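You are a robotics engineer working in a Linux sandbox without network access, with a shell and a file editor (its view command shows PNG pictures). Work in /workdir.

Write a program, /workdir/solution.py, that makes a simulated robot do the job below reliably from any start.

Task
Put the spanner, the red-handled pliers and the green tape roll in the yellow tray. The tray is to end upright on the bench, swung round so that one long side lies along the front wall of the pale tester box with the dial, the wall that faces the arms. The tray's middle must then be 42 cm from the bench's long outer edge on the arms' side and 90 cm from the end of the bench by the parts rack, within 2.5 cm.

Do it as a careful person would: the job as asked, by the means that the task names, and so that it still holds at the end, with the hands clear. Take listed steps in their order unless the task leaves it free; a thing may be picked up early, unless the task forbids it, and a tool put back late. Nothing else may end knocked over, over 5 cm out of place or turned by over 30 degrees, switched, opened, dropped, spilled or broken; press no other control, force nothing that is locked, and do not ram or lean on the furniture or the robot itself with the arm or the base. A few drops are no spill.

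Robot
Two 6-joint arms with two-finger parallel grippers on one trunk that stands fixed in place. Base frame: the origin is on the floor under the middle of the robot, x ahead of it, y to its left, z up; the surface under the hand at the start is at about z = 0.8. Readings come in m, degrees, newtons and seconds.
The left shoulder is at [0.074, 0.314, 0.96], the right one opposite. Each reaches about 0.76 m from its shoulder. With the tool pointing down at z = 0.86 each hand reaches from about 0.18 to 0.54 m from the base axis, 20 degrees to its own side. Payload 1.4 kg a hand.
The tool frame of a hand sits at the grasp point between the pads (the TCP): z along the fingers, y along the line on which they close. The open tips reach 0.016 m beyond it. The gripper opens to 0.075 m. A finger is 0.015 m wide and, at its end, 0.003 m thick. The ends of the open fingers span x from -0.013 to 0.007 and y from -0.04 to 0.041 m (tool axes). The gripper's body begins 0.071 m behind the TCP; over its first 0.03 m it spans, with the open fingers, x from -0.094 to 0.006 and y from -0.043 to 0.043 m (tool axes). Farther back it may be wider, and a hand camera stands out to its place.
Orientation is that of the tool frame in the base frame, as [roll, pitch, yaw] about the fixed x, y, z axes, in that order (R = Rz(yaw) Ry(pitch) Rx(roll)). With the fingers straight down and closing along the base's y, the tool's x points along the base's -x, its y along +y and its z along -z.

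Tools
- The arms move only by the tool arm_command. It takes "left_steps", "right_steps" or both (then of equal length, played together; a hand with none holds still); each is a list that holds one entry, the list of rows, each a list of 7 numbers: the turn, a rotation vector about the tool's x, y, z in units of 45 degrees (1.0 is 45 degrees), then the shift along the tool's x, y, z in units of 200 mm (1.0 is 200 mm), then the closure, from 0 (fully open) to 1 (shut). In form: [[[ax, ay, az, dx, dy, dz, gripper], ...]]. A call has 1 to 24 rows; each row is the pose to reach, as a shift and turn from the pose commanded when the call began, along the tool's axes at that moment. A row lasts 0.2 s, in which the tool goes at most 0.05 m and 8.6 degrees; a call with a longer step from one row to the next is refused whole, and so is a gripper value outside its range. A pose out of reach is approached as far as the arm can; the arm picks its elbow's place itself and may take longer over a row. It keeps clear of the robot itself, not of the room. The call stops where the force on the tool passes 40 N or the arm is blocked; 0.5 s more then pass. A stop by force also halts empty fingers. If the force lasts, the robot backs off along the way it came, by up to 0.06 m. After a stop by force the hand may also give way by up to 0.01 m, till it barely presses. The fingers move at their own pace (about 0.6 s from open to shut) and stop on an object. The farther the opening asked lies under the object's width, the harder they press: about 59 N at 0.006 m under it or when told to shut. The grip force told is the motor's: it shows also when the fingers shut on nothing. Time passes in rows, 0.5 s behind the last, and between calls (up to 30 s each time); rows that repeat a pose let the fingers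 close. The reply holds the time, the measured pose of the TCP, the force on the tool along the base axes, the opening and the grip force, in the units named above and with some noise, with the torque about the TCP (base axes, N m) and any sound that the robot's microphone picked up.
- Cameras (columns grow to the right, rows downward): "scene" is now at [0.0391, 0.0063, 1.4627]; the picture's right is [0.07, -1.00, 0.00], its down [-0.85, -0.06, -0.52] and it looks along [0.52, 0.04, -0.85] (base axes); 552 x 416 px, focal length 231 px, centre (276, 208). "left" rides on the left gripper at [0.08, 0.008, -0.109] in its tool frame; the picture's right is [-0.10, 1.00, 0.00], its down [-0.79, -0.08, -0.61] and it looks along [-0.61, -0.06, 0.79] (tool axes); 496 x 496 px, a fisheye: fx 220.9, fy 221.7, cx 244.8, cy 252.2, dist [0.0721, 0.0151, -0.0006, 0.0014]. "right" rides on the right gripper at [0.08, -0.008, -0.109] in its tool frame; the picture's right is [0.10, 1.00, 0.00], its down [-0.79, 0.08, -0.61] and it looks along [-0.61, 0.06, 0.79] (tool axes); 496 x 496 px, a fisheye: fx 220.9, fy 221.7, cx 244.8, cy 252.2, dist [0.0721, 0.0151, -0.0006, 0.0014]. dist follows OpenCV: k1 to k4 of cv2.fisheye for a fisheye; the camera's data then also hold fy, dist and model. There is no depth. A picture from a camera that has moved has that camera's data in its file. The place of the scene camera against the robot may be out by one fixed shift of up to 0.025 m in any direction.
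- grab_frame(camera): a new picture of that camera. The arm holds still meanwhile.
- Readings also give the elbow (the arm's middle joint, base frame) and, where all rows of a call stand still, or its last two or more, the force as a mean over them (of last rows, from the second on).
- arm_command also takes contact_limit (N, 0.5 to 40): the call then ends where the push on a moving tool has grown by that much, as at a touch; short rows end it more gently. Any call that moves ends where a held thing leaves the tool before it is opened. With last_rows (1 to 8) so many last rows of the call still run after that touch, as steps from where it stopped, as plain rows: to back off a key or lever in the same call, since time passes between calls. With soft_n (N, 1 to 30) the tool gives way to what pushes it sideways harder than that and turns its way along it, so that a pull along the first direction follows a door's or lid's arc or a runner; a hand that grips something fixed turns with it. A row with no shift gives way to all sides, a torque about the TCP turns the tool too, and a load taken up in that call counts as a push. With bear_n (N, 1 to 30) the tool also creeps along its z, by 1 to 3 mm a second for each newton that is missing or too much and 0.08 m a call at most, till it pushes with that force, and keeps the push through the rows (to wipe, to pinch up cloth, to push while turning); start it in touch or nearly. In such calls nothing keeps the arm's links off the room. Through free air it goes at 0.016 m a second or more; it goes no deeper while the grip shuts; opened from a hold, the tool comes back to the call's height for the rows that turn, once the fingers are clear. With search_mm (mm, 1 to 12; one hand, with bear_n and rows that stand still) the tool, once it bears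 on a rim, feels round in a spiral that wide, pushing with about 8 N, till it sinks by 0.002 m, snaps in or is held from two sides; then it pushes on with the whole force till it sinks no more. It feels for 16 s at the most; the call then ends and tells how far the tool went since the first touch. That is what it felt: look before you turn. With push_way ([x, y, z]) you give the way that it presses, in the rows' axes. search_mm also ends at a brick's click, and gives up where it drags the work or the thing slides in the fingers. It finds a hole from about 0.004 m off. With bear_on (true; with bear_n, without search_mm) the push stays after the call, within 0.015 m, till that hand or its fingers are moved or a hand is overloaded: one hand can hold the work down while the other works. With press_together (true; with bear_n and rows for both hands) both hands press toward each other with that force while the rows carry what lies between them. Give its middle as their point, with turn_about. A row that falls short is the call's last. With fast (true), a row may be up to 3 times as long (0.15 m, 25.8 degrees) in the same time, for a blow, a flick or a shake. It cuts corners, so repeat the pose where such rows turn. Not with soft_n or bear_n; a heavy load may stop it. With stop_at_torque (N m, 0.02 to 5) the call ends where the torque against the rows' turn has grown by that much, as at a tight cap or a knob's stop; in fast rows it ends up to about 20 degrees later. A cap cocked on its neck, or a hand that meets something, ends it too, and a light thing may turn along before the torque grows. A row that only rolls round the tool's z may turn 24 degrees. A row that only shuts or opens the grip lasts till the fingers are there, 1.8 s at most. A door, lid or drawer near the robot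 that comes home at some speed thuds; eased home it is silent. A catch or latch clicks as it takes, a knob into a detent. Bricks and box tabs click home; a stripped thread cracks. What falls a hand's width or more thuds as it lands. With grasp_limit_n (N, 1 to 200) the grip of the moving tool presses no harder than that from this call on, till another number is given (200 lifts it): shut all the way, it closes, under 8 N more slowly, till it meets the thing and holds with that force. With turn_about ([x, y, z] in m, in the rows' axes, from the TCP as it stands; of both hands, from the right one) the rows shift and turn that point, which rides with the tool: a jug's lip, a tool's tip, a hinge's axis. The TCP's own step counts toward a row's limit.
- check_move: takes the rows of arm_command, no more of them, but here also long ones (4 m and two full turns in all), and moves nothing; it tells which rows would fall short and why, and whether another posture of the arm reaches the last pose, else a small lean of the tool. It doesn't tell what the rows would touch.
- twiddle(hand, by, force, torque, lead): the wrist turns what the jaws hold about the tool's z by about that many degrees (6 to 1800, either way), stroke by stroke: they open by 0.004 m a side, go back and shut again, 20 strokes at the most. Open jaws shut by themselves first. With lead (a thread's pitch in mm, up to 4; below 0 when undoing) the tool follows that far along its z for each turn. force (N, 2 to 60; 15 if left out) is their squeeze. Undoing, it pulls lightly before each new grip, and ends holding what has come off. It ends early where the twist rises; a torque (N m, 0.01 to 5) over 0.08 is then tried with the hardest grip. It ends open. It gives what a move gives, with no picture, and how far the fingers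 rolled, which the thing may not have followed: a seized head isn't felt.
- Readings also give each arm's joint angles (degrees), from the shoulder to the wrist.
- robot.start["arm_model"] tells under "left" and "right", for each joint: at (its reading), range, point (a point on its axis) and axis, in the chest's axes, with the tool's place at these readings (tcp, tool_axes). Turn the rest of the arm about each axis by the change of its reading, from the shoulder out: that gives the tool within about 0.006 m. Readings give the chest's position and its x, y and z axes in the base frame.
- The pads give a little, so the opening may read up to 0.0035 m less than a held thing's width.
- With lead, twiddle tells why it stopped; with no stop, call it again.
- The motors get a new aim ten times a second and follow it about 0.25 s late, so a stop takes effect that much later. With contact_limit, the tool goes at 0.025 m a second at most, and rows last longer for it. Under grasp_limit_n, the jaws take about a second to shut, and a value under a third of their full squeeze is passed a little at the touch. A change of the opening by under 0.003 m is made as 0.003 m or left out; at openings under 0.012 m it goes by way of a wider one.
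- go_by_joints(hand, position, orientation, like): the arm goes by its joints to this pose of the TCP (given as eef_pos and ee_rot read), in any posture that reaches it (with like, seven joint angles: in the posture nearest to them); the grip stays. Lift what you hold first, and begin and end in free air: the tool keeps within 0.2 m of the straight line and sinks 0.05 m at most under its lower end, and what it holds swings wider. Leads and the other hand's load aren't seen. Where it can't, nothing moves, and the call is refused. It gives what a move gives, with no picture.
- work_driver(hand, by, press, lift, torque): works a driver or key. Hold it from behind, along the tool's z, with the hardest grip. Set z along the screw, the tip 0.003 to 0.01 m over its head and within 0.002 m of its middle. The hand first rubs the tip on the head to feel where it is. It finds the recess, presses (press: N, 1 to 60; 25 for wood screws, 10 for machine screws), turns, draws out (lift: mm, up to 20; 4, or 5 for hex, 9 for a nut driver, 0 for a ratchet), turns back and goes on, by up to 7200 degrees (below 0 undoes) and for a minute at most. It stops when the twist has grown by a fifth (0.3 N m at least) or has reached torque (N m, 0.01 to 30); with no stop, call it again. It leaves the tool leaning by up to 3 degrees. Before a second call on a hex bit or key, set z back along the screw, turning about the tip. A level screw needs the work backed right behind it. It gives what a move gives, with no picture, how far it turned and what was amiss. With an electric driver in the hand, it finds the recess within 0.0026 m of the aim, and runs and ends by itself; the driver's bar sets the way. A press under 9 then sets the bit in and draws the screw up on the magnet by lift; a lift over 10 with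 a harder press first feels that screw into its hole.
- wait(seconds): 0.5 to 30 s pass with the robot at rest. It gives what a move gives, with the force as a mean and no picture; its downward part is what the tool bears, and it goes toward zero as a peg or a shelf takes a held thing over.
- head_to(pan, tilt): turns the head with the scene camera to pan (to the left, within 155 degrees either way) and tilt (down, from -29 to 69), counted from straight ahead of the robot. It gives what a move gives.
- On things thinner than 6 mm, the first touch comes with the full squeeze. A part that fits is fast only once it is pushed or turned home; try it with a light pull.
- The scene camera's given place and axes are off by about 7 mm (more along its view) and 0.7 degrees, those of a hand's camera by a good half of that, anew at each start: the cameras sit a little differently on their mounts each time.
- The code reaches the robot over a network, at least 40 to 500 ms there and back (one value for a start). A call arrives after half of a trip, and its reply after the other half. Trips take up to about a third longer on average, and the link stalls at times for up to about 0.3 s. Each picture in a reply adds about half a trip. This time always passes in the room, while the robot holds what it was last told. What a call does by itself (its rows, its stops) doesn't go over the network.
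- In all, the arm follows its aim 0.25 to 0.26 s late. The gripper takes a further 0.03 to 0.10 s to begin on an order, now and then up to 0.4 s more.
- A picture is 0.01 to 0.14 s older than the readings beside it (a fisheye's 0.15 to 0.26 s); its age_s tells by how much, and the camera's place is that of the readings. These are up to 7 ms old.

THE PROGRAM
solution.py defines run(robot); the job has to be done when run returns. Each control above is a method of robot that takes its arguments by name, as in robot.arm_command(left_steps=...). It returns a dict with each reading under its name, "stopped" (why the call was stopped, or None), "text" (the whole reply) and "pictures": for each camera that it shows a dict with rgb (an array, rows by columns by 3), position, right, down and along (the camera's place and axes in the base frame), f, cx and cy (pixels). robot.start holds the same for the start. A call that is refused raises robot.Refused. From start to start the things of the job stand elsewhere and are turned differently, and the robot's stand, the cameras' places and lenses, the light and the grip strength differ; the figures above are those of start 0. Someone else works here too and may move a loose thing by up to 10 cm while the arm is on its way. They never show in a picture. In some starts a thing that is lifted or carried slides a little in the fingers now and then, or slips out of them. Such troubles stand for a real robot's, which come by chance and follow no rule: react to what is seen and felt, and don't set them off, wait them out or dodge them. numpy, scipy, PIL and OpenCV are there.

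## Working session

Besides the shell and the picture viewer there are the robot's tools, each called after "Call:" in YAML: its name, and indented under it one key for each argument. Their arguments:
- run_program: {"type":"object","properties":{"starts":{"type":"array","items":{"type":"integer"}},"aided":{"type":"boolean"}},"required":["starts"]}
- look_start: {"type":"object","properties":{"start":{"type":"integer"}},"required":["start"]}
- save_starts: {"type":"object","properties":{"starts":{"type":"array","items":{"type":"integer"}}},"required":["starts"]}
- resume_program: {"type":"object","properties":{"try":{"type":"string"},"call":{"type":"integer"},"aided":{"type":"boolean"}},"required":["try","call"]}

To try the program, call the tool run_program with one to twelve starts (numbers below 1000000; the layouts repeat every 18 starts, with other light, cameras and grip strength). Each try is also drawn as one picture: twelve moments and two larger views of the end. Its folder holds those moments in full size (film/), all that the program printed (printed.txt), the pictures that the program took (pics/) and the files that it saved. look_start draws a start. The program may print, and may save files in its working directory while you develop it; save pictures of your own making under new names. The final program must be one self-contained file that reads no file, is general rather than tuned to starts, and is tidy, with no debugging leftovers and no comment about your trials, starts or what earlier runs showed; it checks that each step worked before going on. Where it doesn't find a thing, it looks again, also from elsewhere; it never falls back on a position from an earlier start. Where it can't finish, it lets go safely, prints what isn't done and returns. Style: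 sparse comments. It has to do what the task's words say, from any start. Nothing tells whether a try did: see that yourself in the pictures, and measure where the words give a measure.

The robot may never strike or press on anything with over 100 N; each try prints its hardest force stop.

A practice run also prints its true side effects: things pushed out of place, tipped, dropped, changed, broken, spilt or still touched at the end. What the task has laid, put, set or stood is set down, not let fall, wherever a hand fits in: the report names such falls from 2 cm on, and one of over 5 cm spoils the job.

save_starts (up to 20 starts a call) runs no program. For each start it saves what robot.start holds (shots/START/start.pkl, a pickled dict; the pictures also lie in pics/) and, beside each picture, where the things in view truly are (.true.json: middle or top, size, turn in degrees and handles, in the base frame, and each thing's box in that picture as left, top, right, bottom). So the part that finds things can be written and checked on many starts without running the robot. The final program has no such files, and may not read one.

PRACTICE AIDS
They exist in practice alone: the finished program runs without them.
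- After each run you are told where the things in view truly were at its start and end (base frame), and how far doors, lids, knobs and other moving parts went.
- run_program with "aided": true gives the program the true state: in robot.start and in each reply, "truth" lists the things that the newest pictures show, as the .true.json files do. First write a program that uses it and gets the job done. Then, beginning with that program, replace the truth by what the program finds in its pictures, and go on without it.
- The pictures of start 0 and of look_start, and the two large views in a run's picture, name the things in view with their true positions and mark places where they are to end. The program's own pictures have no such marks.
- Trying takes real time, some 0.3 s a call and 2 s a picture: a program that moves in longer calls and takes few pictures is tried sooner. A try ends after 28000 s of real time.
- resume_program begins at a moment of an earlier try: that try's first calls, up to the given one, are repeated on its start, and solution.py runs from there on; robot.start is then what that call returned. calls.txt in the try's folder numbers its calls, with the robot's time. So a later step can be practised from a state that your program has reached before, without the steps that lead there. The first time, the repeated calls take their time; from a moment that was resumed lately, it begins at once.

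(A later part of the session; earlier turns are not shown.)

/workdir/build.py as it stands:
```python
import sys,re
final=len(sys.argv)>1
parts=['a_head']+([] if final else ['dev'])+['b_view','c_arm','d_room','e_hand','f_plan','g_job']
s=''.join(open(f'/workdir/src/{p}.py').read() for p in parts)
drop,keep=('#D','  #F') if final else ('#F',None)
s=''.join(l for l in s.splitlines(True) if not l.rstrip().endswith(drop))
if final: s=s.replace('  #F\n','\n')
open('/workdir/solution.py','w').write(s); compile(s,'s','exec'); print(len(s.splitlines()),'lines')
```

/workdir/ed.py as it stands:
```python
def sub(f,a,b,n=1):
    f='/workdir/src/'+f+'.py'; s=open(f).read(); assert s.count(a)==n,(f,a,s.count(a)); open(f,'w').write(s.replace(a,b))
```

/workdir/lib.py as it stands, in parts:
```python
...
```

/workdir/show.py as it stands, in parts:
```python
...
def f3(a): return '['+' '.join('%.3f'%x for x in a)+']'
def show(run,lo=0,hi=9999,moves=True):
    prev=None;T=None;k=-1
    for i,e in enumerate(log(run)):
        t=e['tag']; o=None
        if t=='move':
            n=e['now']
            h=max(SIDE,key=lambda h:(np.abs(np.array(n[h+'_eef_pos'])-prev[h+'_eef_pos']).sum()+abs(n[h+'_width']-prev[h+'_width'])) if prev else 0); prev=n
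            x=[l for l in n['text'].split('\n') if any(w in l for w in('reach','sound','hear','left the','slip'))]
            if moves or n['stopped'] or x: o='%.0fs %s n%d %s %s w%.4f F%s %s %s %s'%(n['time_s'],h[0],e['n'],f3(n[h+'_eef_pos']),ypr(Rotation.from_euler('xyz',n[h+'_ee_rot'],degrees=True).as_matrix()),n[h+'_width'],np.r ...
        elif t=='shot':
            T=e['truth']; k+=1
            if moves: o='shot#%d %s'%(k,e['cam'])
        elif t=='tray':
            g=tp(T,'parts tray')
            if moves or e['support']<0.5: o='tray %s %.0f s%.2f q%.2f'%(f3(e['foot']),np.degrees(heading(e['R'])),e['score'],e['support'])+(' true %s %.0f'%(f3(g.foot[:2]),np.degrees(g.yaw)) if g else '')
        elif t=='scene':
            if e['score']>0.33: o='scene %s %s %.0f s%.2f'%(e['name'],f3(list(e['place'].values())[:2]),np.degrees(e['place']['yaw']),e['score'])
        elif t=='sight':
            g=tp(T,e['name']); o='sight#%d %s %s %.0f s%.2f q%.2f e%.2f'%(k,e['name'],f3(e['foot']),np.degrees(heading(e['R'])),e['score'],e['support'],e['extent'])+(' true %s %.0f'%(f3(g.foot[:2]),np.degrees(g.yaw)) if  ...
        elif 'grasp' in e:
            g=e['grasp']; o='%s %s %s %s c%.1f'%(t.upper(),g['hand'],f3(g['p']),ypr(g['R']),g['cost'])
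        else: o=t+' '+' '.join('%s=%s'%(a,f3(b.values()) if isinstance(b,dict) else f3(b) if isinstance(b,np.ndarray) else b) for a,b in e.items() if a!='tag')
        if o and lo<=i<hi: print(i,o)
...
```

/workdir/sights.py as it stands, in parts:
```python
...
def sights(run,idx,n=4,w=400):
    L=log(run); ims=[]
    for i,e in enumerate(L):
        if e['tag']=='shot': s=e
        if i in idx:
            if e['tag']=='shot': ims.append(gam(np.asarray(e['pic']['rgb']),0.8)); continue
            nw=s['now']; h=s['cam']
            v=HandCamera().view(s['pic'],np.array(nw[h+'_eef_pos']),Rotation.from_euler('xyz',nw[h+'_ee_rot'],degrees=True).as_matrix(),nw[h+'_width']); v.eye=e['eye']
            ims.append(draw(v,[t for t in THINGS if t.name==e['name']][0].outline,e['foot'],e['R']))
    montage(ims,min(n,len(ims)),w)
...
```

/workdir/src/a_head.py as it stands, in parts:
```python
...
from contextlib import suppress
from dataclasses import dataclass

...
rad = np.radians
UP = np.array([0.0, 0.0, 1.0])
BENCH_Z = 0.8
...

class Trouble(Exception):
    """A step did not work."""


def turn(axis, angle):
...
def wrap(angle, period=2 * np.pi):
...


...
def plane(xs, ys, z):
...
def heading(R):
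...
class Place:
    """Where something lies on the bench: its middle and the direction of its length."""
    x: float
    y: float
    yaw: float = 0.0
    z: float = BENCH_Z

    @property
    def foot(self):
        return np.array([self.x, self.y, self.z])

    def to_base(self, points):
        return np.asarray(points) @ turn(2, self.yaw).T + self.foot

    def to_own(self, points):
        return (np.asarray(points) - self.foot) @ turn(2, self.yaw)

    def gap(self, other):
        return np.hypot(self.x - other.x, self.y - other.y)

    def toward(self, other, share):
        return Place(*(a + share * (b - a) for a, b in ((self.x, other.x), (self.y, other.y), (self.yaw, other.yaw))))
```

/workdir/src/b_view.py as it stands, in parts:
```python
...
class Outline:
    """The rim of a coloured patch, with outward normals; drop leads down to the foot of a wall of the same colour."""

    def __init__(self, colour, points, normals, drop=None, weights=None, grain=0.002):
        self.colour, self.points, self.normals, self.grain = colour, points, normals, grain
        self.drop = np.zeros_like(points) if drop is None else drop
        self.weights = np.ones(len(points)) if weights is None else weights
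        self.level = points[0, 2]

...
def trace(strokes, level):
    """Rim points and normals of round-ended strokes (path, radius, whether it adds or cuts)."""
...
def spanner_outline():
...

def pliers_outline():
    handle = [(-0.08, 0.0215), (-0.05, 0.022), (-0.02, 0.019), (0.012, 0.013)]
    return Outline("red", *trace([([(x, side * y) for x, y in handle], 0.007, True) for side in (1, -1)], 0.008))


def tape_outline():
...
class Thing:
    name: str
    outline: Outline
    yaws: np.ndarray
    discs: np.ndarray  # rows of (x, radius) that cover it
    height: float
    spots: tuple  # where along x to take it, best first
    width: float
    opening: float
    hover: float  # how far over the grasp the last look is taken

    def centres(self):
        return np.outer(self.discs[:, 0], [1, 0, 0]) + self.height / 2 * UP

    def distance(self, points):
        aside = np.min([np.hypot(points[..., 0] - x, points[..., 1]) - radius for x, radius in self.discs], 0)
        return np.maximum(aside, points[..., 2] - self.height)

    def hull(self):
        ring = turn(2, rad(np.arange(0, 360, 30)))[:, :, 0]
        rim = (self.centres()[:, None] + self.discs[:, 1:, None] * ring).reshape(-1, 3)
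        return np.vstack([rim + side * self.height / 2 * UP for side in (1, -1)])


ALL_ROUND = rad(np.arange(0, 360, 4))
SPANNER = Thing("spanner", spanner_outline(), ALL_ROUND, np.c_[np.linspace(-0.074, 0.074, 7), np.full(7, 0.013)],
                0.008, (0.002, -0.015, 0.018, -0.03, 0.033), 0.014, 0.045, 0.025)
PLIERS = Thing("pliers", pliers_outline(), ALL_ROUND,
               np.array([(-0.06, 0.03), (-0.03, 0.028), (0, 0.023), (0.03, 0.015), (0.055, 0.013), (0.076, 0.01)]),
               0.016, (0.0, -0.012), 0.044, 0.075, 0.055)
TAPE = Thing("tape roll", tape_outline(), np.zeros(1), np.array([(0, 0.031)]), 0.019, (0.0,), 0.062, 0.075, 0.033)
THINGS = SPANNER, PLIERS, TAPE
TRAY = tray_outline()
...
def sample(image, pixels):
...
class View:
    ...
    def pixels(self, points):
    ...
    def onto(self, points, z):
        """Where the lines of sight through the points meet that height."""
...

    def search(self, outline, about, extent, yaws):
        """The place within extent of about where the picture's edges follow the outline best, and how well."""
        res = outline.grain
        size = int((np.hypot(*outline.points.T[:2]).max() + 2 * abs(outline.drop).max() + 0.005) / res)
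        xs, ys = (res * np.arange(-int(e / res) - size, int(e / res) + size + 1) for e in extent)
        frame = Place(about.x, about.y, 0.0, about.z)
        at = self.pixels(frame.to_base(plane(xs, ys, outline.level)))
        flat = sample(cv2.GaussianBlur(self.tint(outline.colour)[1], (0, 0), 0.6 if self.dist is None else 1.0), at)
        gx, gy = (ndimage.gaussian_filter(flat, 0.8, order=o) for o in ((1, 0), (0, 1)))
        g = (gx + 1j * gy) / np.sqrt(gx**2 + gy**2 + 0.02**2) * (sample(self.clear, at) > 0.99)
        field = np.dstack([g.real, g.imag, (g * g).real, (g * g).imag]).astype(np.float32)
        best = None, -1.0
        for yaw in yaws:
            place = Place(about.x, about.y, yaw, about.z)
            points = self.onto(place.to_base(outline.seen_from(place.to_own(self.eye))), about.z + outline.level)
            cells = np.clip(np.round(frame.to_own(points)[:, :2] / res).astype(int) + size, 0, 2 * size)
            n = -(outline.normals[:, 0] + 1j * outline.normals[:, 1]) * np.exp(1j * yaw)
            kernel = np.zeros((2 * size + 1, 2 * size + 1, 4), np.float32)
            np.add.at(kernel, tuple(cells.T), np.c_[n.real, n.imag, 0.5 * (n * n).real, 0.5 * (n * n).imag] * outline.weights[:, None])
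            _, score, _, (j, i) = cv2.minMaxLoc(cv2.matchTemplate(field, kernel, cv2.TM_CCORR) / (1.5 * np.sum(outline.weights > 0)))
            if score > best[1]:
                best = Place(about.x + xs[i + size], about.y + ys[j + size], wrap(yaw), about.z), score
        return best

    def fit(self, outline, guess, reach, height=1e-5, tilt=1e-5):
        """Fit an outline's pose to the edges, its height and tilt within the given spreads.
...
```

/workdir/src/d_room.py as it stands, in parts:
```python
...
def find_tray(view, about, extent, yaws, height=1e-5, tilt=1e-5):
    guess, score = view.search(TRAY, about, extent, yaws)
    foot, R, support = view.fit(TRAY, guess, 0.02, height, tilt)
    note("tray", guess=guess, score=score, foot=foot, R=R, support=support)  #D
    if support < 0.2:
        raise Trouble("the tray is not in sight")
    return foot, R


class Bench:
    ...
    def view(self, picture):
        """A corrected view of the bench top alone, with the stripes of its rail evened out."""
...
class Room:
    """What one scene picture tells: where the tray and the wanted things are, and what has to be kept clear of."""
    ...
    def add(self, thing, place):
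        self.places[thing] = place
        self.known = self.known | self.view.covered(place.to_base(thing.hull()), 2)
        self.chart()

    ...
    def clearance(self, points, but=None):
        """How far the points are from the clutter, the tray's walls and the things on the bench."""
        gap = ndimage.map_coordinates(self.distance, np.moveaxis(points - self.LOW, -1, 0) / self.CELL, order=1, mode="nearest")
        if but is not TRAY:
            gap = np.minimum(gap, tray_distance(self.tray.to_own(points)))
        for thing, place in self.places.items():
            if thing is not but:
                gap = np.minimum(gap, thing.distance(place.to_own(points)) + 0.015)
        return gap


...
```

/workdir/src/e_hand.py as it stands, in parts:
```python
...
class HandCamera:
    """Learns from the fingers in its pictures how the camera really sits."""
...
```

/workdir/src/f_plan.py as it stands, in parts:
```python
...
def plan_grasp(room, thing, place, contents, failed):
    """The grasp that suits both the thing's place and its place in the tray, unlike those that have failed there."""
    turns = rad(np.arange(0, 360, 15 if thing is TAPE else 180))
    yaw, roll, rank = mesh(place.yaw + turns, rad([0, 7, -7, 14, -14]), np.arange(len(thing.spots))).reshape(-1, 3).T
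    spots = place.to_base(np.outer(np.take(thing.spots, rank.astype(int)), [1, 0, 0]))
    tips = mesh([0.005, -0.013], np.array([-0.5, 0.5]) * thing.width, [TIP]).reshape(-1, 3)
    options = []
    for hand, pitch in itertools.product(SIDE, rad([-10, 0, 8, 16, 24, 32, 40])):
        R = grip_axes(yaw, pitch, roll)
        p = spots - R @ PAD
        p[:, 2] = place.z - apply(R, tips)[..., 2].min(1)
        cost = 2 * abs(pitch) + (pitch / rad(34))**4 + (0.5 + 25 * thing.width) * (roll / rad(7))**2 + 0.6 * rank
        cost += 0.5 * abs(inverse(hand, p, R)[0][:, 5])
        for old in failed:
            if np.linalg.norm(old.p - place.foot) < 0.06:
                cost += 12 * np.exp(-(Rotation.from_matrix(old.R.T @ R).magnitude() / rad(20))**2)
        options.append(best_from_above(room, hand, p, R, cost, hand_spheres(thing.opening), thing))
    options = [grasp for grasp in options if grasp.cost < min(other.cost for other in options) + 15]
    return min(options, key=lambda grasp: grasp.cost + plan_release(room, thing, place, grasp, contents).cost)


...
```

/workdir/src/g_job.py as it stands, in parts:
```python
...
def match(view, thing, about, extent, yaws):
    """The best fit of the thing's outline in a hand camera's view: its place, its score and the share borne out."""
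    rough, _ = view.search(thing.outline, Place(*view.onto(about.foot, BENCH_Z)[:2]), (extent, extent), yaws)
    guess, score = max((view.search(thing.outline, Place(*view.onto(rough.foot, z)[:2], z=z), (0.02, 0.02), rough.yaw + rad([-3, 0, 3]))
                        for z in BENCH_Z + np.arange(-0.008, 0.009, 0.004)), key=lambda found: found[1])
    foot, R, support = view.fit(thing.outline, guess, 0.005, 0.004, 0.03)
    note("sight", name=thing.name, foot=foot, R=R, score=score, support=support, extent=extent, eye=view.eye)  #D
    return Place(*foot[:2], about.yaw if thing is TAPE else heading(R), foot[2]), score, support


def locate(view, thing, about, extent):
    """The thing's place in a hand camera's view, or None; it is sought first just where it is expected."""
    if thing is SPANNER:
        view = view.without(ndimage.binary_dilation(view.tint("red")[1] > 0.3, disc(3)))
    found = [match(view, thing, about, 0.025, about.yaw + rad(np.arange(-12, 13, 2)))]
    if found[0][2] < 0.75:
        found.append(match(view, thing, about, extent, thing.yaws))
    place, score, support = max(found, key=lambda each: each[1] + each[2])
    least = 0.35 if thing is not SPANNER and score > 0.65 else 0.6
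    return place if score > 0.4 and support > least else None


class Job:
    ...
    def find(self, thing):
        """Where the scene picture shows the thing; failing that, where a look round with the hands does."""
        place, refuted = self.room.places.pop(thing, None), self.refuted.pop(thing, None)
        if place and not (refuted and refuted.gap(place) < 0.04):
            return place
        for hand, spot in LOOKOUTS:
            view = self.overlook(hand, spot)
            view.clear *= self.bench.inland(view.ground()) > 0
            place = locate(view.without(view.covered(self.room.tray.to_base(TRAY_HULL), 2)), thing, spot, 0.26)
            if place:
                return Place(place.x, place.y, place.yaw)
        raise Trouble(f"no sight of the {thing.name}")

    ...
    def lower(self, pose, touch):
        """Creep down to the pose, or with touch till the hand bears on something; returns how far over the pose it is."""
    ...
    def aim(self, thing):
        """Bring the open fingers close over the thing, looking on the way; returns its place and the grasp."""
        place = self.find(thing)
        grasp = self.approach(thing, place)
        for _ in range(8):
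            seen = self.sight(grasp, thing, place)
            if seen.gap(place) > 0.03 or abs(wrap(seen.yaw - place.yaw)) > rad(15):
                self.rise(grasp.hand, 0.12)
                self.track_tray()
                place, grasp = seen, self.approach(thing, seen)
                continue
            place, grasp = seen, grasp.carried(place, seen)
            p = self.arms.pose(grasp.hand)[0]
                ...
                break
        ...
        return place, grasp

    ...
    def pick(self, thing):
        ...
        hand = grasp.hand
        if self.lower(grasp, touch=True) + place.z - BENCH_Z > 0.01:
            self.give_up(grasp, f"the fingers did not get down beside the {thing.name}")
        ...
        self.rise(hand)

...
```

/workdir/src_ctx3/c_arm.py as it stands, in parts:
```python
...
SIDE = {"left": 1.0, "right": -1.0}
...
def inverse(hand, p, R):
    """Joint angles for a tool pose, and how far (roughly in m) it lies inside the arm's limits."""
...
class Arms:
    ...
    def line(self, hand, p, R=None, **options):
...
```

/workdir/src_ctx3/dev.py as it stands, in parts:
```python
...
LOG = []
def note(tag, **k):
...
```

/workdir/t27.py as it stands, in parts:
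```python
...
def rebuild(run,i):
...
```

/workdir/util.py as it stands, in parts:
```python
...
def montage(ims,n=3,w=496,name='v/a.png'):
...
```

View /workdir/v/a.png

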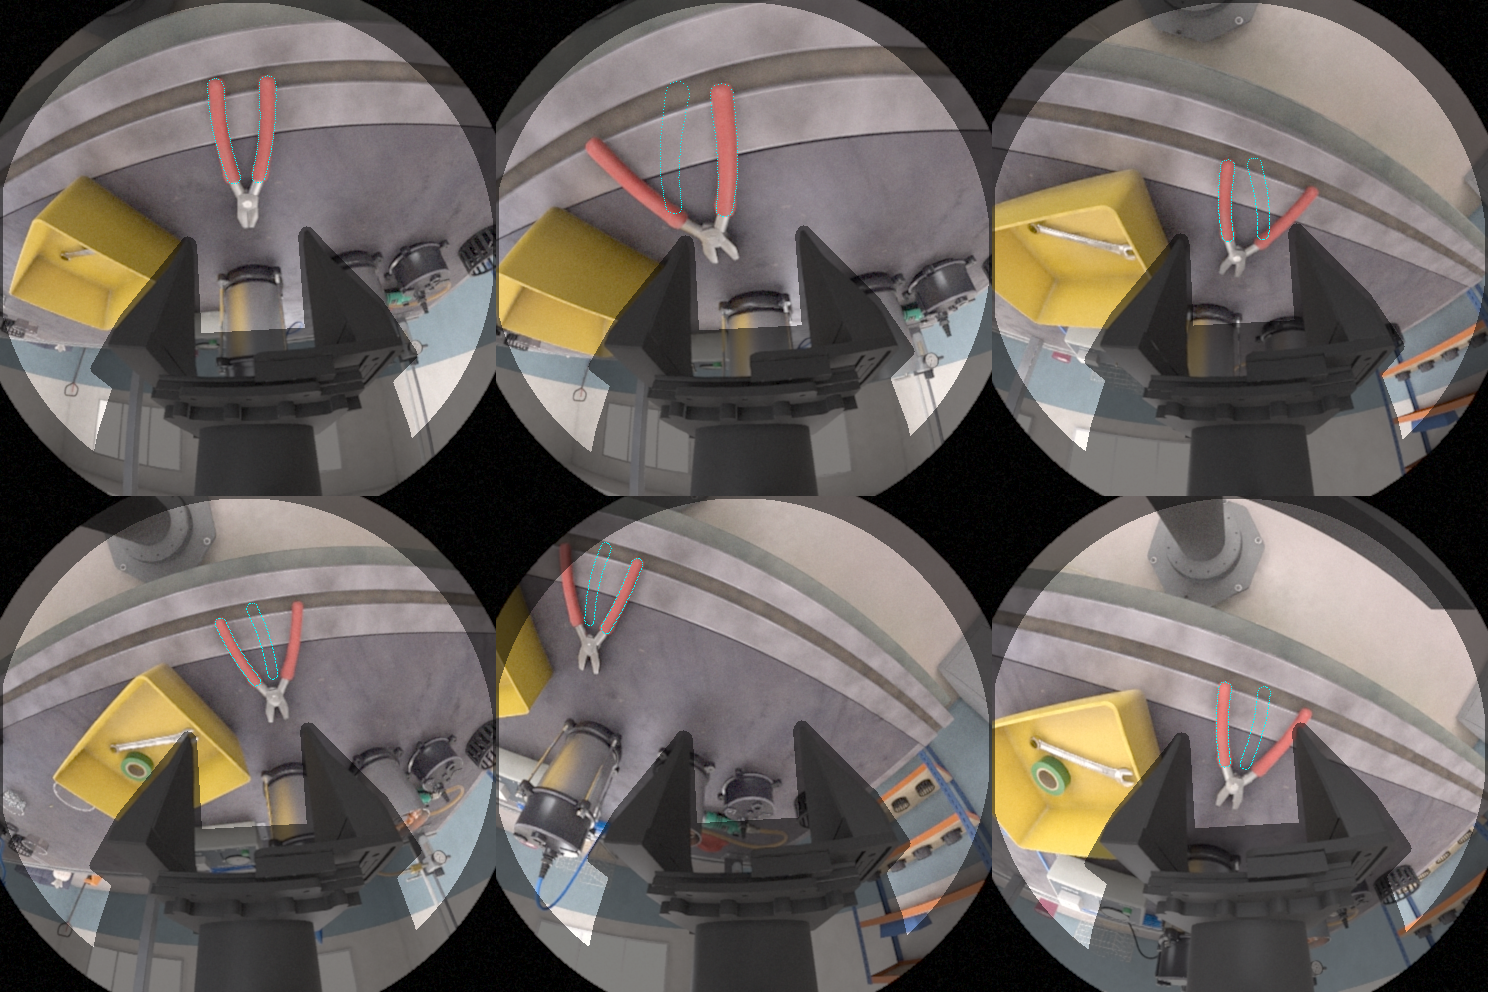

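```bash
cd /workdir; cat > t32.py <<'EOF'
from show import *
def hv(L,i):
    e=L[i]; s=[x for x in L[:i] if x['tag']=='shot'][-1]; nw=s['now']; h=s['cam']
    v=HandCamera().view(s['pic'],np.array(nw[h+'_eef_pos']),Rotation.from_euler('xyz',nw[h+'_ee_rot'],degrees=True).as_matrix(),nw[h+'_width']); v.eye=e['eye']; return v
if __name__=='__main__':
    L=log('018_start46'); handle=[(-0.08, 0.0215), (-0.05, 0.022), (-0.02, 0.019), (0.012, 0.013)]
    O=[Outline('red',*trace([([(x,s*y) for x,y in handle],0.007,True)],0.008)) for s in (1,-1)]; ims=[]
    for i in (74,79,97,157,186):
        v=hv(L,i); F=[]; c=Place(0.429,0.326 if i==74 else 0.28)
        for o,yaw in zip(O,(-11,-11) if i==74 else (-12,11)):
            g,sc=v.search(o,c,(0.03,0.03),rad(yaw+np.arange(-8,9,2))); f,R,q=v.fit(o,g,0.005); F.append((f,heading(R),q))
        A=turn(2,F[0][1])[:2,:2]-turn(2,F[1][1])[:2,:2]
        print(i,[(f3(f),round(np.degrees(y),1),round(q,2)) for f,y,q in F],np.linalg.solve(A,(F[1][0]-F[0][0])[:2]))
        if i in (74,97):
            pl=Place(*((F[0][0]+F[1][0])/2)[:2],(F[0][1]+F[1][1])/2); im=sample(v.rgb,v.pixels(pl.to_base(plane(np.arange(-.1,.1,.0004),np.arange(-.08,.08,.0004),0.008)))).astype('uint8').copy()
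            for x in np.arange(-.08,.1,.02): cv2.line(im,(0,int((x+.1)/.0004)),(400,int((x+.1)/.0004)),(0,255,255) if abs(x)<1e-6 else (0,120,120),1)
            for y in (-.0375,0,.0375): cv2.line(im,(int((y+.08)/.0004),0),(int((y+.08)/.0004),500),(255,255,0),1)
            ims.append(im)
    montage(ims,2,400)
EOF
python3 t32.py
```

```text
74 [('[0.429 0.327 0.800]', np.float64(-9.2), np.float64(1.0)), ('[0.428 0.325 0.800]', np.float64(-12.3), np.float64(1.0))] [-0.033  -0.0016]
79 [('[0.428 0.296 0.800]', np.float64(-12.3), np.float64(1.0)), ('[0.426 0.276 0.800]', np.float64(11.9), np.float64(0.55))] [ 0.0487 -0.005 ]
97 [('[0.428 0.293 0.800]', np.float64(-9.8), np.float64(0.96)), ('[0.428 0.269 0.800]', np.float64(10.7), np.float64(1.0))] [ 0.067  -0.0002]
157 [('[0.427 0.292 0.800]', np.float64(-11.7), np.float64(1.0)), ('[0.427 0.270 0.800]', np.float64(10.8), np.float64(1.0))] [0.0568 0.0001]
186 [('[0.424 0.289 0.800]', np.float64(-11.9), np.float64(0.87)), ('[0.426 0.268 0.800]', np.float64(11.1), np.float64(1.0))] [0.0519 0.0042]
```

View /workdir/v/a.png

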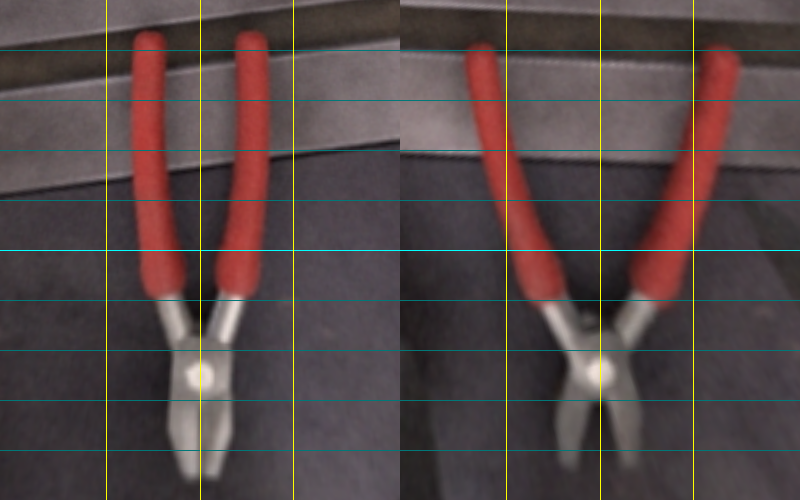

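```bash
cd /workdir; grep -n "outline\b\|\.hull()\|\.distance(\|\.search(\|\.fit(" src/[a-g]_*.py | grep -v "^src/b_view.py:\(1[5-9][0-9]\|2[0-9][0-9]\)"; python3 - <<'EOF'
from ed import sub
sub('a_head','''    """Where something lies on the bench: its middle and the direction of its length."""''','''    """Where something lies on the bench: its middle, the direction of its length and, if hinged, how far it is open."""''')
sub('a_head','''    z: float = BENCH_Z

''','''    z: float = BENCH_Z
    spread: float = 0.0

''')
sub('a_head','from dataclasses import dataclass','from dataclasses import dataclass, replace')
sub('a_head','''

class Trouble(''','''PIVOT = 0.05  # how far the pliers' hinge lies ahead of their middle


class Trouble(''')
sub('b_view','''drop=None, weights=None, grain=0.002):
        self.colour, self.points, self.normals, self.grain = colour, points, normals, grain''','''drop=None, weights=None, grain=0.002, spread=0.0):
        self.colour, self.points, self.normals, self.grain, self.spread = colour, points, normals, grain, spread''')
sub('b_view','''def pliers_outline():
    handle = [(-0.08, 0.0215), (-0.05, 0.022), (-0.02, 0.019), (0.012, 0.013)]
    return Outline("red", *trace([([(x, side * y) for x, y in handle], 0.007, True) for side in (1, -1)], 0.008))''','''def pliers_outline(spread):
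    handle = np.array([(-0.08, 0.0205), (-0.05, 0.0215), (-0.02, 0.019), (0.012, 0.0135)])
    handle = (handle - [PIVOT, 0]) @ turn(2, spread / 2)[:2, :2] + [PIVOT, 0]
    return Outline("red", *trace([([(x, side * y) for x, y in handle], 0.007, True) for side in (1, -1)], 0.008), spread=spread)''')
sub('b_view','''    outline: Outline
''','''    outlines: list
''')
sub('b_view','''    def distance(self, points):
        aside = np.min([np.hypot(points[..., 0] - x, points[..., 1]) - radius for x, radius in self.discs], 0)
        return np.maximum(aside, points[..., 2] - self.height)

    def hull(self):
        ring = turn(2, rad(np.arange(0, 360, 30)))[:, :, 0]
        rim = (self.centres()[:, None] + self.discs[:, 1:, None] * ring).reshape(-1, 3)
        return np.vstack([rim + side * self.height / 2 * UP for side in (1, -1)])
''','''    def radii(self, place):
        return self.discs[:, 1] + abs(self.discs[:, 0] - PIVOT) * place.spread / 2

    def distance(self, place, points):
        x, y, z = np.moveaxis(place.to_own(points)[..., None, :], -1, 0)
        return np.maximum(np.hypot(x - self.discs[:, 0], y) - self.radii(place), z - self.height).min(-1)

    def hull(self, place):
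        ring = turn(2, rad(np.arange(0, 360, 30)))[:, :, 0]
        rim = (self.centres()[:, None] + self.radii(place)[:, None, None] * ring).reshape(-1, 3)
        return place.to_base(np.vstack([rim + side * self.height / 2 * UP for side in (1, -1)]))
''')
sub('b_view','"spanner", spanner_outline(),','"spanner", [spanner_outline()],')
sub('b_view','"pliers", pliers_outline(),','"pliers", [pliers_outline(spread) for spread in rad(np.arange(0, 33, 4))],')
sub('b_view','"tape roll", tape_outline(),','"tape roll", [tape_outline()],')
sub('b_view','''    def search(self, outline, about, extent, yaws):
        """The place within extent of about where the picture's edges follow the outline best, and how well."""
        res = outline.grain
''','''    def search(self, outlines, about, extent, yaws):
        """The place within extent of about where the picture's edges follow one of the outlines best, and how well."""
        outline = outlines[-1]
        res = outline.grain
''')
sub('b_view','''        for yaw in yaws:
            place = Place(about.x''','''        for outline, yaw in itertools.product(outlines, yaws):
            place = Place(about.x''')
sub('b_view','''wrap(yaw), about.z), score''','''wrap(yaw), about.z, outline.spread), score''')
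sub('d_room','view.search(TRAY, about','view.search([TRAY], about')
sub('d_room','search(thing.outline, Place','search(thing.outlines[::2], Place')
sub('d_room','place.to_base(thing.hull())','thing.hull(place)')
sub('d_room','thing.distance(place.to_own(points))','thing.distance(place, points)')
sub('f_plan','''np.outer(np.take(thing.spots, rank.astype(int)), [1, 0, 0]))''','''np.outer(np.take(thing.spots, rank.astype(int)) + 0.7 * PIVOT * place.spread, [1, 0, 0]))''')
sub('f_plan','''        cost += 0.5 * abs(inverse(hand, p, R)[0][:, 5])
''','''        cost += 0.5 * abs(inverse(hand, p, R)[0][:, 5]) + 30 * max(-SIDE[hand] * place.y, 0)
''')
s=open('/workdir/src/g_job.py').read()
i,j=s.index('    rough, _ = view.search('),s.index('def locate(')
s=s[:i]+'''    rough, _ = view.search(thing.outlines[::2], Place(*view.onto(about.foot, BENCH_Z)[:2]), (extent, extent), yaws)
    guess, score = max((view.search(thing.outlines, Place(*view.onto(rough.foot, z)[:2], z=z), (0.02, 0.02), rough.yaw + rad([-3, 0, 3]))
                        for z in BENCH_Z + np.arange(-0.008, 0.017, 0.004)), key=lambda found: found[1])
    outline = next(outline for outline in thing.outlines if outline.spread == guess.spread)
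    foot, R, support = view.fit(outline, guess, 0.005, 0.004, 0.03)
    note("sight", name=thing.name, foot=foot, R=R, score=score, support=support, extent=extent, eye=view.eye, spread=guess.spread)  #D
    return Place(*foot[:2], about.yaw if thing is TAPE else heading(R), foot[2], guess.spread), score, support


'''+s[j:]
open('/workdir/src/g_job.py','w').write(s)
sub('g_job','return Place(place.x, place.y, place.yaw)','return replace(place, z=BENCH_Z)')
sub('g_job','if seen.gap(place) > 0.03 or abs(wrap(seen.yaw - place.yaw)) > rad(15):','if seen.gap(place) > 0.03 or max(abs(wrap(seen.yaw - place.yaw)), abs(seen.spread - place.spread)) > rad(14):')
sub('g_job','self.lower(grasp, touch=True) + place.z - BENCH_Z > 0.01','self.lower(grasp, touch=True) + min(place.z - BENCH_Z, 0) > 0.01')
EOF
sed -i 's/\[0\]\.outline,e/[0].outlines[int(round(np.degrees(e.get("spread",0))\/4))],e/' sights.py
sed -i "s/e\['score'\],e\['support'\],e\['extent'\])+/e['score'],e['support'],e['extent'])+(' sp%.0f'%np.degrees(e['spread']) if e.get('spread') else '')+/" show.py
cat > t33.py <<'EOF'
from t32 import *
from t27 import rebuild
import glob,os
from multiprocessing import Pool
def f(run):
    L=log(run); out=[]; seen=set(); t0=time.time()
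    for i,e in enumerate(L):
        if e['tag']=='shot': k=i
        if e['tag']=='sight' and e['name']=='pliers' and k not in seen:
            seen.add(k); del LOG[:]; r=locate(hv(L,i),PLIERS,Place(*e['foot'][:2],heading(e['R'])),0.14); b=max(LOG,key=lambda x:x['score']+x['support'])
            out.append('%.2f/%.2f>%.2f/%.2f sp%.0f d%.0f%s'%(e['score'],e['support'],b['score'],b['support'],np.degrees(b['spread']),1e3*np.linalg.norm(b['foot']-e['foot']),'' if r else ' NONE'))
    print(run,' | '.join(out),'%.0fs'%(time.time()-t0),flush=True)
if __name__=='__main__':
    cv2.setNumThreads(1)
    L,b,r=rebuild('018_start46',82); t0=time.time(); r=Room(b,L[82]['pic'],[PLIERS]); print(r.places.values(),LOG[-1]['score'],time.time()-t0)
    Pool(2).map(f,[os.path.basename(d) for d in sorted(glob.glob('runs/01[578]_*'))],1)
EOF
OMP_NUM_THREADS=1 python3 t33.py
```

```text
src/b_view.py:29:def spanner_outline():
src/b_view.py:39:def pliers_outline():
src/b_view.py:44:def tape_outline():
src/b_view.py:49:def tray_outline():
src/b_view.py:69:    outline: Outline
src/b_view.py:92:SPANNER = Thing("spanner", spanner_outline(), ALL_ROUND, np.c_[np.linspace(-0.074, 0.074, 7), np.full(7, 0.013)],
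src/b_view.py:94:PLIERS = Thing("pliers", pliers_outline(), ALL_ROUND,
src/b_view.py:97:TAPE = Thing("tape roll", tape_outline(), np.zeros(1), np.array([(0, 0.031)]), 0.019, (0.0,), 0.062, 0.075, 0.033)
src/b_view.py:99:TRAY = tray_outline()
src/d_room.py:11:    guess, score = view.search(TRAY, about, extent, yaws)
src/d_room.py:12:    foot, R, support = view.fit(TRAY, guess, 0.02, height, tilt)
src/d_room.py:145:            place, score = self.view.without(hidden).search(thing.outline, Place(0.46, 0.0), (0.24, 0.7), thing.yaws)
src/d_room.py:152:        self.known = self.known | self.view.covered(place.to_base(thing.hull()), 2)
src/d_room.py:167:                gap = np.minimum(gap, thing.distance(place.to_own(points)) + 0.015)
src/g_job.py:10:    """The best fit of the thing's outline in a hand camera's view: its place, its score and the share borne out."""
src/g_job.py:11:    rough, _ = view.search(thing.outline, Place(*view.onto(about.foot, BENCH_Z)[:2]), (extent, extent), yaws)
src/g_job.py:12:    guess, score = max((view.search(thing.outline, Place(*view.onto(rough.foot, z)[:2], z=z), (0.02, 0.02), rough.yaw + rad([-3, 0, 3]))
src/g_job.py:14:    foot, R, support = view.fit(thing.outline, guess, 0.005, 0.004, 0.03)Traceback (most recent call last):
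  File "/workdir/t33.py", line 15, in <module>
    L,b,r=rebuild('018_start46',82); t0=time.time(); r=Room(b,L[82]['pic'],[PLIERS]); print(r.places.values(),LOG[-1]['score'],time.time()-t0)
          ~~~~~~~^^^^^^^^^^^^^^^^^^
  File "/workdir/t27.py", line 6, in rebuild
    return L,b,Room(b,L[i]['pic'],[])
                      ~~~~^^^^^^^
KeyError: 'pic'
```

```bash
cd /workdir; sed -i "s/rebuild('018_start46',82)/rebuild('018_start46',83)/; s/L\[82\]/L[83]/" t33.py; OMP_NUM_THREADS=1 python3 t33.py | cut -c1-330
```

```text
dict_values([Place(x=np.float64(0.42200000000000004), y=np.float64(0.28400000000000003), yaw=np.float64(0.06981317007977328), z=0.8, spread=np.float64(0.4188790204786391))]) 0.8997828165690104 16.32302451133728
015_start23 0.94/1.00>0.97/1.00 sp0 d3 | 0.94/0.89>0.97/0.99 sp0 d2 | 0.90/0.90>0.94/0.99 sp0 d1 3s
015_start21 0.96/0.97>0.97/1.00 sp0 d1 | 0.96/0.92>0.97/0.98 sp0 d1 | 0.91/0.95>0.96/0.99 sp0 d1 3s
015_start25 0.93/0.88>0.94/0.93 sp0 d3 | 0.92/0.85>0.93/0.92 sp0 d2 | 0.88/0.80>0.91/0.87 sp0 d2 3s
015_start39 0.95/0.96>0.97/1.00 sp0 d2 | 0.94/0.97>0.96/1.00 sp0 d1 | 0.92/0.92>0.93/0.98 sp0 d1 3s
017_start26 0.91/0.91>0.93/0.92 sp0 d1 | 0.92/0.88>0.92/0.93 sp0 d2 | 0.89/0.68>0.90/0.74 sp0 d2 8s
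017_start27 0.90/0.92>0.91/0.92 sp0 d2 | 0.87/0.86>0.90/0.90 sp0 d2 | 0.88/0.84>0.89/0.91 sp0 d2 | 0.74/0.79>0.73/0.76 sp0 d2 4s
017_start28 0.96/0.98>0.96/1.00 sp0 d3 | 0.95/0.90>0.97/0.99 sp0 d2 | 0.93/0.95>0.96/1.00 sp0 d1 3s
017_start30 0.96/0.99>0.97/1.00 sp0 d1 | 0.96/0.94>0.96/1.00 sp0 d2 | 0.96/0.96>0.96/1.00 sp0 d1 3s
017_start31 0.93/0.90>0.95/0.93 sp0 d4 | 0.46/0.88>0.93/0.93 sp0 d8 | 0.93/0.89>0.94/0.93 sp0 d1 | 0.93/0.84>0.93/0.92 sp0 d3 | 0.90/0.83>0.92/0.88 sp0 d1 6s
017_start32 0.93/0.88>0.95/0.94 sp0 d3 | 0.93/0.83>0.95/0.92 sp0 d2 | 0.90/0.80>0.93/0.87 sp0 d1 3s
017_start83 0.89/0.83>0.90/0.91 sp0 d4 | 0.86/0.84>0.86/0.88 sp0 d2 | 0.79/0.75>0.80/0.79 sp0 d1 4s
015_start41 0.95/1.00>0.97/1.00 sp0 d3 | 0.95/0.97>0.97/0.98 sp0 d1 | 0.95/0.97>0.97/0.99 sp0 d1 | 0.95/1.00>0.97/1.00 sp0 d2 | 0.95/0.96>0.97/0.97 sp0 d1 | 0.95/0.98>0.96/1.00 sp0 d3 | 0.94/0.98>0.97/1.00 sp0 d2 | 0.89/0.88>0.96/0.95 sp0 d3 | 0.64/0.57>0.92/1.00 sp0 d105 | 0.93/0.95>0.94/0.94 sp0 d1 | 0.90/0.92>0.94/0.96 sp0 d7
018_start112 0.94/0.88>0.95/0.94 sp0 d2 | 0.94/0.87>0.95/0.92 sp0 d2 | 0.93/0.84>0.95/0.94 sp0 d2 | 0.89/0.77>0.93/0.75 sp0 d1 5s
018_start130 0.93/0.85>0.94/0.96 sp0 d7 | 0.93/0.85>0.95/0.93 sp0 d2 | 0.89/0.76>0.91/0.75 sp0 d1 4s
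018_start148 0.94/0.88>0.95/0.94 sp0 d2 | 0.93/0.88>0.94/0.91 sp0 d1 | 0.91/0.78>0.91/0.78 sp0 d0 3s
018_start45 0.87/0.88>0.89/0.91 sp0 d2 | 0.82/0.85>0.83/0.89 sp0 d2 | 0.82/0.84>0.83/0.88 sp0 d2 | 0.76/0.64>0.78/0.72 sp0 d4 9s
018_start48 0.95/0.96>0.96/0.98 sp0 d1 | 0.96/0.95>0.96/1.00 sp0 d2 | 0.96/0.92>0.97/0.99 sp0 d2 3s
018_start50 0.93/0.90>0.95/0.94 sp0 d2 | 0.94/0.84>0.95/0.94 sp0 d2 | 0.91/0.82>0.92/0.85 sp0 d1 3s
018_start53 0.93/0.84>0.94/0.93 sp0 d2 | 0.90/0.83>0.93/0.91 sp0 d1 | 0.84/0.46>0.87/0.51 sp0 d1 9s
018_start94 0.93/0.88>0.94/0.94 sp0 d2 | 0.94/0.85>0.95/0.91 sp0 d3 | 0.92/0.83>0.93/0.88 sp0 d1 4s
018_start46 0.95/0.97>0.97/1.00 sp0 d2 | 0.44/0.30>0.90/0.89 sp24 d43 | 0.47/0.51>0.93/0.99 sp24 d74 | 0.47/0.50>0.94/1.00 sp24 d14 | 0.01/0.00>0.43/0.39 sp24 d197 NONE | 0.00/0.00>0.01/0.00 sp8 d158 NONE | 0.47/0.51>0.88/0.94 sp24 d73 | 0.47/0.50>0.94/1.00 sp24 d14 | 0.01/0.00>0.38/0.35 sp16 d183 NONE | 0.00/0.00>0.01/0.00 sp4 
```

```bash
cd /workdir; python3 build.py; python3 show.py 018_start46 76 85 | cut -c1-100; sed -n 56,66p runs/018_start46/calls.txt
```

```text
1249 lines
76 146s l n5 [0.425 0.325 0.872] (-11 16 0) w0.0745 F[0, 0, 1]   
77 shot#13 left
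78 sight#13 pliers [0.433 0.327 0.808] -28 s0.44 q0.30 e0.03
79 sight#13 pliers [0.360 0.317 0.800] 157 s0.48 q0.50 e0.14
80 trouble text=the hand camera does not show the pliers
81 152s l n6 [0.422 0.326 0.928] (-11 15 0) w0.0745 F[0, 0, -3]   
82 156s l n19 [0.116 0.453 1.076] (69 23 -1) w0.0745 F[-1, 2, 1]   
83 shot#14 scene
84 tray [0.519 0.068 0.800] 116 s0.96 q1.00
56 147.8 s grab_frame
57 151.5 s arm_command
58 156.2 s arm_command
59 156.3 s grab_frame
60 167.3 s arm_command
61 169.5 s arm_command
62 170.6 s wait
63 170.7 s grab_frame
64 174.4 s arm_command
65 177.3 s arm_command
66 178.4 s wait
```

Call:
resume_program:
  try: "018_start46"
  call: 59

```text
start 46: the program ran to its end; ended at 550 s after 146 calls; force stops 0; side effects: none; picture: runs/019_start46/film.png
truly, at the start (base frame, m): spanner middle [0.425, 0.447, 0.804], turned -52.0 degrees; parts tray middle [0.52, 0.07, 0.845], turned -65.0 degrees; pliers middle [0.425, 0.321, 0.808], turned -8.0 degrees; insulating tape middle [0.375, -0.197, 0.809], turned -25.0 degrees; long bolt middle [0.418, -0.297, 0.893], turned -86.0 degrees; long bolt middle [0.325, -0.304, 0.893], turned -86.0 degrees; finished motor middle [0.375, -0.347, 0.875], turned -86.0 degrees; motor cover middle [0.375, -0.347, 0.996], turned -86.0 degrees; long bolt middle [0.332, -0.397, 0.893], turned -86.0 degrees; tub at the bench end middle [0.59, -0.17, 0.821], turned -90.0 degrees; long bolt middle [0.32, -0.438, 0.893], turned -82.0 degrees; pump cord middle [0.525, -0.352, 1.021]; finished motor middle [0.373, -0.478, 0.875], turned -82.0 degrees; pump cord middle [0.554, -0.517, 0.987]; screw tub middle [0.611, -0.508, 0.817], turned -90.0 degrees; waiting motor's plug middle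 [0.782, -0.14, 0.812], turned -91.0 degrees
truly, at the end (base frame, m): spanner middle [0.689, 0.068, 0.808], turned 63.0 degrees; parts tray middle [0.693, 0.065, 0.845], turned -90.0 degrees; pliers middle [0.71, 0.028, 0.814], turned -54.0 degrees; insulating tape middle [0.659, -0.009, 0.819], turned -40.0 degrees; bench end top [0.87, 0.32, 0.8], turned -90.0 degrees; long bolt middle [0.32, -0.438, 0.893], turned -82.0 degrees; motor cover middle [0.375, -0.347, 0.996], turned -86.0 degrees; long bolt middle [0.332, -0.397, 0.893], turned -86.0 degrees; motor cover middle [0.373, -0.478, 0.996], turned -82.0 degrees; long bolt middle [0.325, -0.304, 0.893], turned -86.0 degrees; long bolt middle [0.333, -0.531, 0.893], turned -82.0 degrees; long bolt middle [0.321, -0.554, 0.893], turned -93.0 degrees; motor cover middle [0.365, -0.603, 0.996], turned -93.0 degrees; finished motor middle [0.375, -0.347, 0.875], turned -86.0 degrees; finished motor middle [0.373, -0.478, 0.875], turned -82.0 degrees; long bolt middle [0.413, -0.425, 0.893], turned -82.0 degrees
truly, parts that move: tester switch turns from 0 (shut) to 44 (open) degrees: -0 at the start, -0 to -0 on the way, -0 at the end; test button slides from 0 (shut) to 4 (open) mm: -0 at the start, -0 to -0 on the way, -0 at the end
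Setback: the hand camera does not show the spanner.
Setback: the fingers missed the pliers.
```

```bash
cd /workdir; python3 show.py 019_start46 0 165 | cut -c1-130 | grep -v "shot\|^[0-9]* tray\|shift\| n24 "
```

```text
1 165s r n14 [0.165 -0.424 1.076] (-49 23 0) w0.0750 F[2, 2, -1]   
7 scene tape roll [0.384 -0.196] 0 s0.95
8 scene pliers [0.428 0.290] 4 s0.90
9 scene spanner [0.294 0.570] 92 s0.39
11 198s l n8 [0.490 0.091 1.002] (-26 20 0) w0.0745 F[-2, 0, -1]   
14 208s l n8 [0.116 0.452 1.074] (70 23 0) w0.0745 F[2, -1, 0]   
18 contents seen=1.0 area=[28.920 0.000 0.000]
22 scene tape roll [0.378 -0.200] 0 s0.94
23 scene pliers [0.420 0.286] 4 s0.91
24 scene spanner [0.286 0.566] 92 s0.37
25 GRASP left [0.286 0.565 0.817] (92 8 0) c0.6
27 234s l n3 [0.116 0.452 1.075] (70 23 0) w0.0446 F[0, 0, -2]   
28 237s l n11 [0.284 0.562 0.928] (92 8 0) w0.0446 F[-5, -4, -2]   
30 sight#5 spanner [0.313 0.536 0.792] 87 s0.38 q0.34 e0.03
31 sight#5 spanner [0.313 0.557 0.808] -93 s0.38 q0.34 e0.14
32 trouble text=the hand camera does not show the spanner
33 241s l n2 [0.286 0.565 0.939] (92 8 -1) w0.0446 F[-3, -2, -3]   
34 244s l n11 [0.119 0.454 1.077] (71 24 1) w0.0446 F[1, 1, 0]   
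37 scene tape roll [0.378 -0.200] 0 s0.95
38 scene pliers [0.420 0.286] 4 s0.91
39 scene spanner [0.286 0.570] 92 s0.37
41 275s l n8 [0.479 0.081 1.006] (-27 20 0) w0.0446 F[-1, -1, 0]   
44 contents seen=1.0 area=[29.280 0.000 0.000]
46 284s l n8 [0.118 0.450 1.075] (70 23 1) w0.0446 F[0, -1, -3]   
49 scene tape roll [0.378 -0.200] 0 s0.94
50 scene pliers [0.420 0.286] 4 s0.91
51 GRASP left [0.418 0.286 0.817] (4 16 0) c2.3
53 306s l n3 [0.118 0.451 1.075] (70 23 1) w0.0745 F[0, 0, -2]   
54 310s l n17 [0.415 0.290 0.925] (4 16 0) w0.0745 F[-8, 0, -2]   
56 sight#9 pliers [0.425 0.284 0.804] -1 s0.95 q1.00 e0.03 sp24
57 316s l n13 [0.428 0.287 0.889] (-1 17 0) w0.0745 F[1, 1, 3] B  
58 317s l n4 [0.423 0.285 0.875] (-1 16 0) w0.0745 F[1, 0, 1]   
60 sight#10 pliers [0.425 0.283 0.804] -1 s0.94 q0.99 e0.03 sp24
61 323s l n14 [0.423 0.283 0.833] (-1 16 0) w0.0745 F[0, 1, 2] B  
62 325s l n4 [0.423 0.283 0.828] (-1 16 0) w0.0745 F[1, 1, 5] B  
63 326s l n4 [0.423 0.283 0.828] (-1 16 0) w0.0745 F[-2, 0, 5] B  
65 sight#11 pliers [0.425 0.284 0.805] -1 s0.90 q0.79 e0.03 sp24
66 330s l n3 [0.422 0.283 0.823] (-1 16 0) w0.0000 F[-1, 0, 2]   
67 trouble text=the fingers missed the pliers
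68 332s l n3 [0.422 0.285 0.823] (-1 16 1) w0.0299 F[1, 0, 2]   
69 334s l n9 [0.419 0.284 0.927] (-1 15 0) w0.0299 F[-2, 0, -3]   
70 335s l n2 [0.424 0.284 0.944] (-1 15 0) w0.0299 F[2, -1, 0]   
71 340s l n18 [0.116 0.453 1.078] (70 23 0) w0.0299 F[2, 0, 1]   
74 scene tape roll [0.378 -0.200] 0 s0.95
75 scene pliers [0.424 0.286] -8 s0.83
77 365s l n8 [0.478 0.086 1.005] (-27 19 0) w0.0299 F[-3, 1, -1]   
80 contents seen=1.0 area=[29.200 0.000 0.000]
81 GRASP left [0.431 0.285 0.815] (-8 40 0) c5.9
83 370s l n3 [0.481 0.085 1.006] (-27 20 0) w0.0750 F[-6, 3, -3]   
84 373s l n11 [0.432 0.282 0.919] (-8 39 0) w0.0750 F[5, -1, 2]   
86 sight#14 pliers [0.434 0.288 0.804] -13 s0.95 q0.95 e0.03 sp20
87 378s l n12 [0.441 0.286 0.886] (-13 41 0) w0.0750 F[0, 0, 3] B  
88 379s l n3 [0.442 0.287 0.876] (-13 41 0) w0.0750 F[-1, 0, 3]   
90 sight#15 pliers [0.431 0.288 0.808] -14 s0.93 q0.90 e0.03 sp16
91 385s l n14 [0.438 0.287 0.834] (-14 40 0) w0.0750 F[0, 0, 3] B  
92 387s l n4 [0.438 0.287 0.823] (-14 40 0) w0.0750 F[-1, -1, 2] B  
93 388s l n4 [0.437 0.287 0.816] (-14 40 0) w0.0747 F[-3, -1, 7] B  
94 390s l n4 [0.437 0.287 0.816] (-14 40 0) w0.0747 F[-4, -1, 7] B  
96 sight#16 pliers [0.430 0.287 0.800] -15 s0.66 q0.34 e0.03 sp16
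97 sight#16 pliers [0.430 0.287 0.800] -15 s0.65 q0.35 e0.12 sp16
98 397s l n3 [0.438 0.286 0.816] (-14 40 0) w0.0481 F[-4, 0, 6]   
99 399s l n9 [0.427 0.285 0.918] (-14 37 -1) w0.0481 F[-3, 1, -6]   
100 401s l n3 [0.438 0.286 0.945] (-14 38 -1) w0.0481 F[-7, -1, -5]   
101 RELEASE left [0.544 0.053 0.819] (-34 40 0) c1.6
102 405s l n15 [0.544 0.058 0.951] (-35 40 1) w0.0481 F[-8, 5, -4]   
103 406s l n2 [0.547 0.052 0.949] (-34 41 0) w0.0481 F[2, -1, 1]   
106 409s l n14 [0.544 0.052 0.903] (-35 40 0) w0.0481 F[1, 0, 1] B  
107 413s l n14 [0.545 0.051 0.861] (-34 40 0) w0.0481 F[1, -1, 0] B  
108 416s l n13 [0.550 0.049 0.828] (-34 42 0) w0.0481 F[2, 0, 2] B  
109 418s l n4 [0.551 0.049 0.828] (-34 42 0) w0.0478 F[1, 0, 3] B  
112 419s l n3 [0.553 0.048 0.829] (-34 43 0) w0.0639 F[0, 0, 3]   
113 422s l n8 [0.550 0.049 0.920] (-34 41 0) w0.0639 F[0, 0, -2]   
114 423s l n3 [0.554 0.047 0.945] (-35 42 0) w0.0639 F[3, -2, -1]   
115 425s l n6 [0.485 0.088 1.007] (-27 20 0) w0.0639 F[4, -1, 3]   
118 contents seen=1.0 area=[31.920 25.960 0.000]
120 434s l n8 [0.113 0.449 1.079] (70 23 1) w0.0639 F[2, -1, -1]   
123 scene tape roll [0.378 -0.200] 0 s0.94
124 GRASP right [0.374 -0.202 0.817] (30 16 0) c0.7
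126 438s l n3 [0.113 0.449 1.079] (70 23 1) w0.0639 F[1, -1, -2]   
128 444s r n1 [0.375 -0.205 0.930] (29 17 0) w0.0750 F[-1, 0, 2]   
130 sight#21 tape roll [0.386 -0.192 0.806] -6 s0.98 q1.00 e0.03
131 449s r n14 [0.382 -0.194 0.887] (31 16 0) w0.0750 F[0, -1, 3] B  
132 451s r n7 [0.382 -0.193 0.867] (30 16 0) w0.0750 F[0, -1, 3] B  
133 452s r n3 [0.382 -0.194 0.855] (30 16 0) w0.0750 F[1, 0, 1]   
135 sight#22 tape roll [0.381 -0.190 0.806] -9 s0.98 q1.00 e0.03
136 457s r n10 [0.377 -0.193 0.825] (30 16 0) w0.0750 F[-1, 0, 1] B  
137 458s r n4 [0.377 -0.193 0.822] (30 16 0) w0.0750 F[-1, 0, 6] B  
139 sight#23 tape roll [0.378 -0.189 0.805] -11 s0.92 q0.91 e0.03
140 461s r n3 [0.378 -0.193 0.821] (30 16 0) w0.0605 F[0, -1, 5]   
141 464s r n9 [0.375 -0.196 0.925] (30 14 0) w0.0605 F[0, 0, -3]   
142 465s r n2 [0.379 -0.192 0.942] (30 15 0) w0.0605 F[-3, -1, -2]   
143 RELEASE right [0.513 0.010 0.820] (26 23 1) c4.3
144 468s r n11 [0.510 0.010 0.961] (26 30 2) w0.0605 F[-11, -9, -5]   
145 469s r n2 [0.514 0.011 0.942] (26 28 1) w0.0605 F[-2, -1, 0]   
148 473s r n14 [0.511 0.009 0.896] (26 24 1) w0.0605 F[1, 1, 1] B  
149 476s r n14 [0.512 0.010 0.856] (25 23 1) w0.0605 F[-4, -2, 0] B  
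150 479s r n11 [0.515 0.011 0.841] (25 24 1) w0.0605 F[4, 3, 6] B  
151 481s r n6 [0.514 0.011 0.841] (25 24 1) w0.0605 F[4, 3, 6] B  
154 483s r n3 [0.512 0.010 0.830] (25 23 0) w0.0750 F[-3, -2, 1]   
155 485s r n8 [0.513 0.010 0.934] (26 28 1) w0.0750 F[-8, -6, -2]   
156 487s r n4 [0.489 0.042 0.990] (38 34 0) w0.0750 F[-3, -3, -3]   
159 contents seen=0.79 area=[15.320 30.680 18.200]
161 497s r n11 [0.163 -0.425 1.074] (-50 23 1) w0.0750 F[1, 4, -5]   
164 500s r n3 [0.163 -0.426 1.075] (-50 23 1) w0.0600 F[-1, 1, -3]   
```

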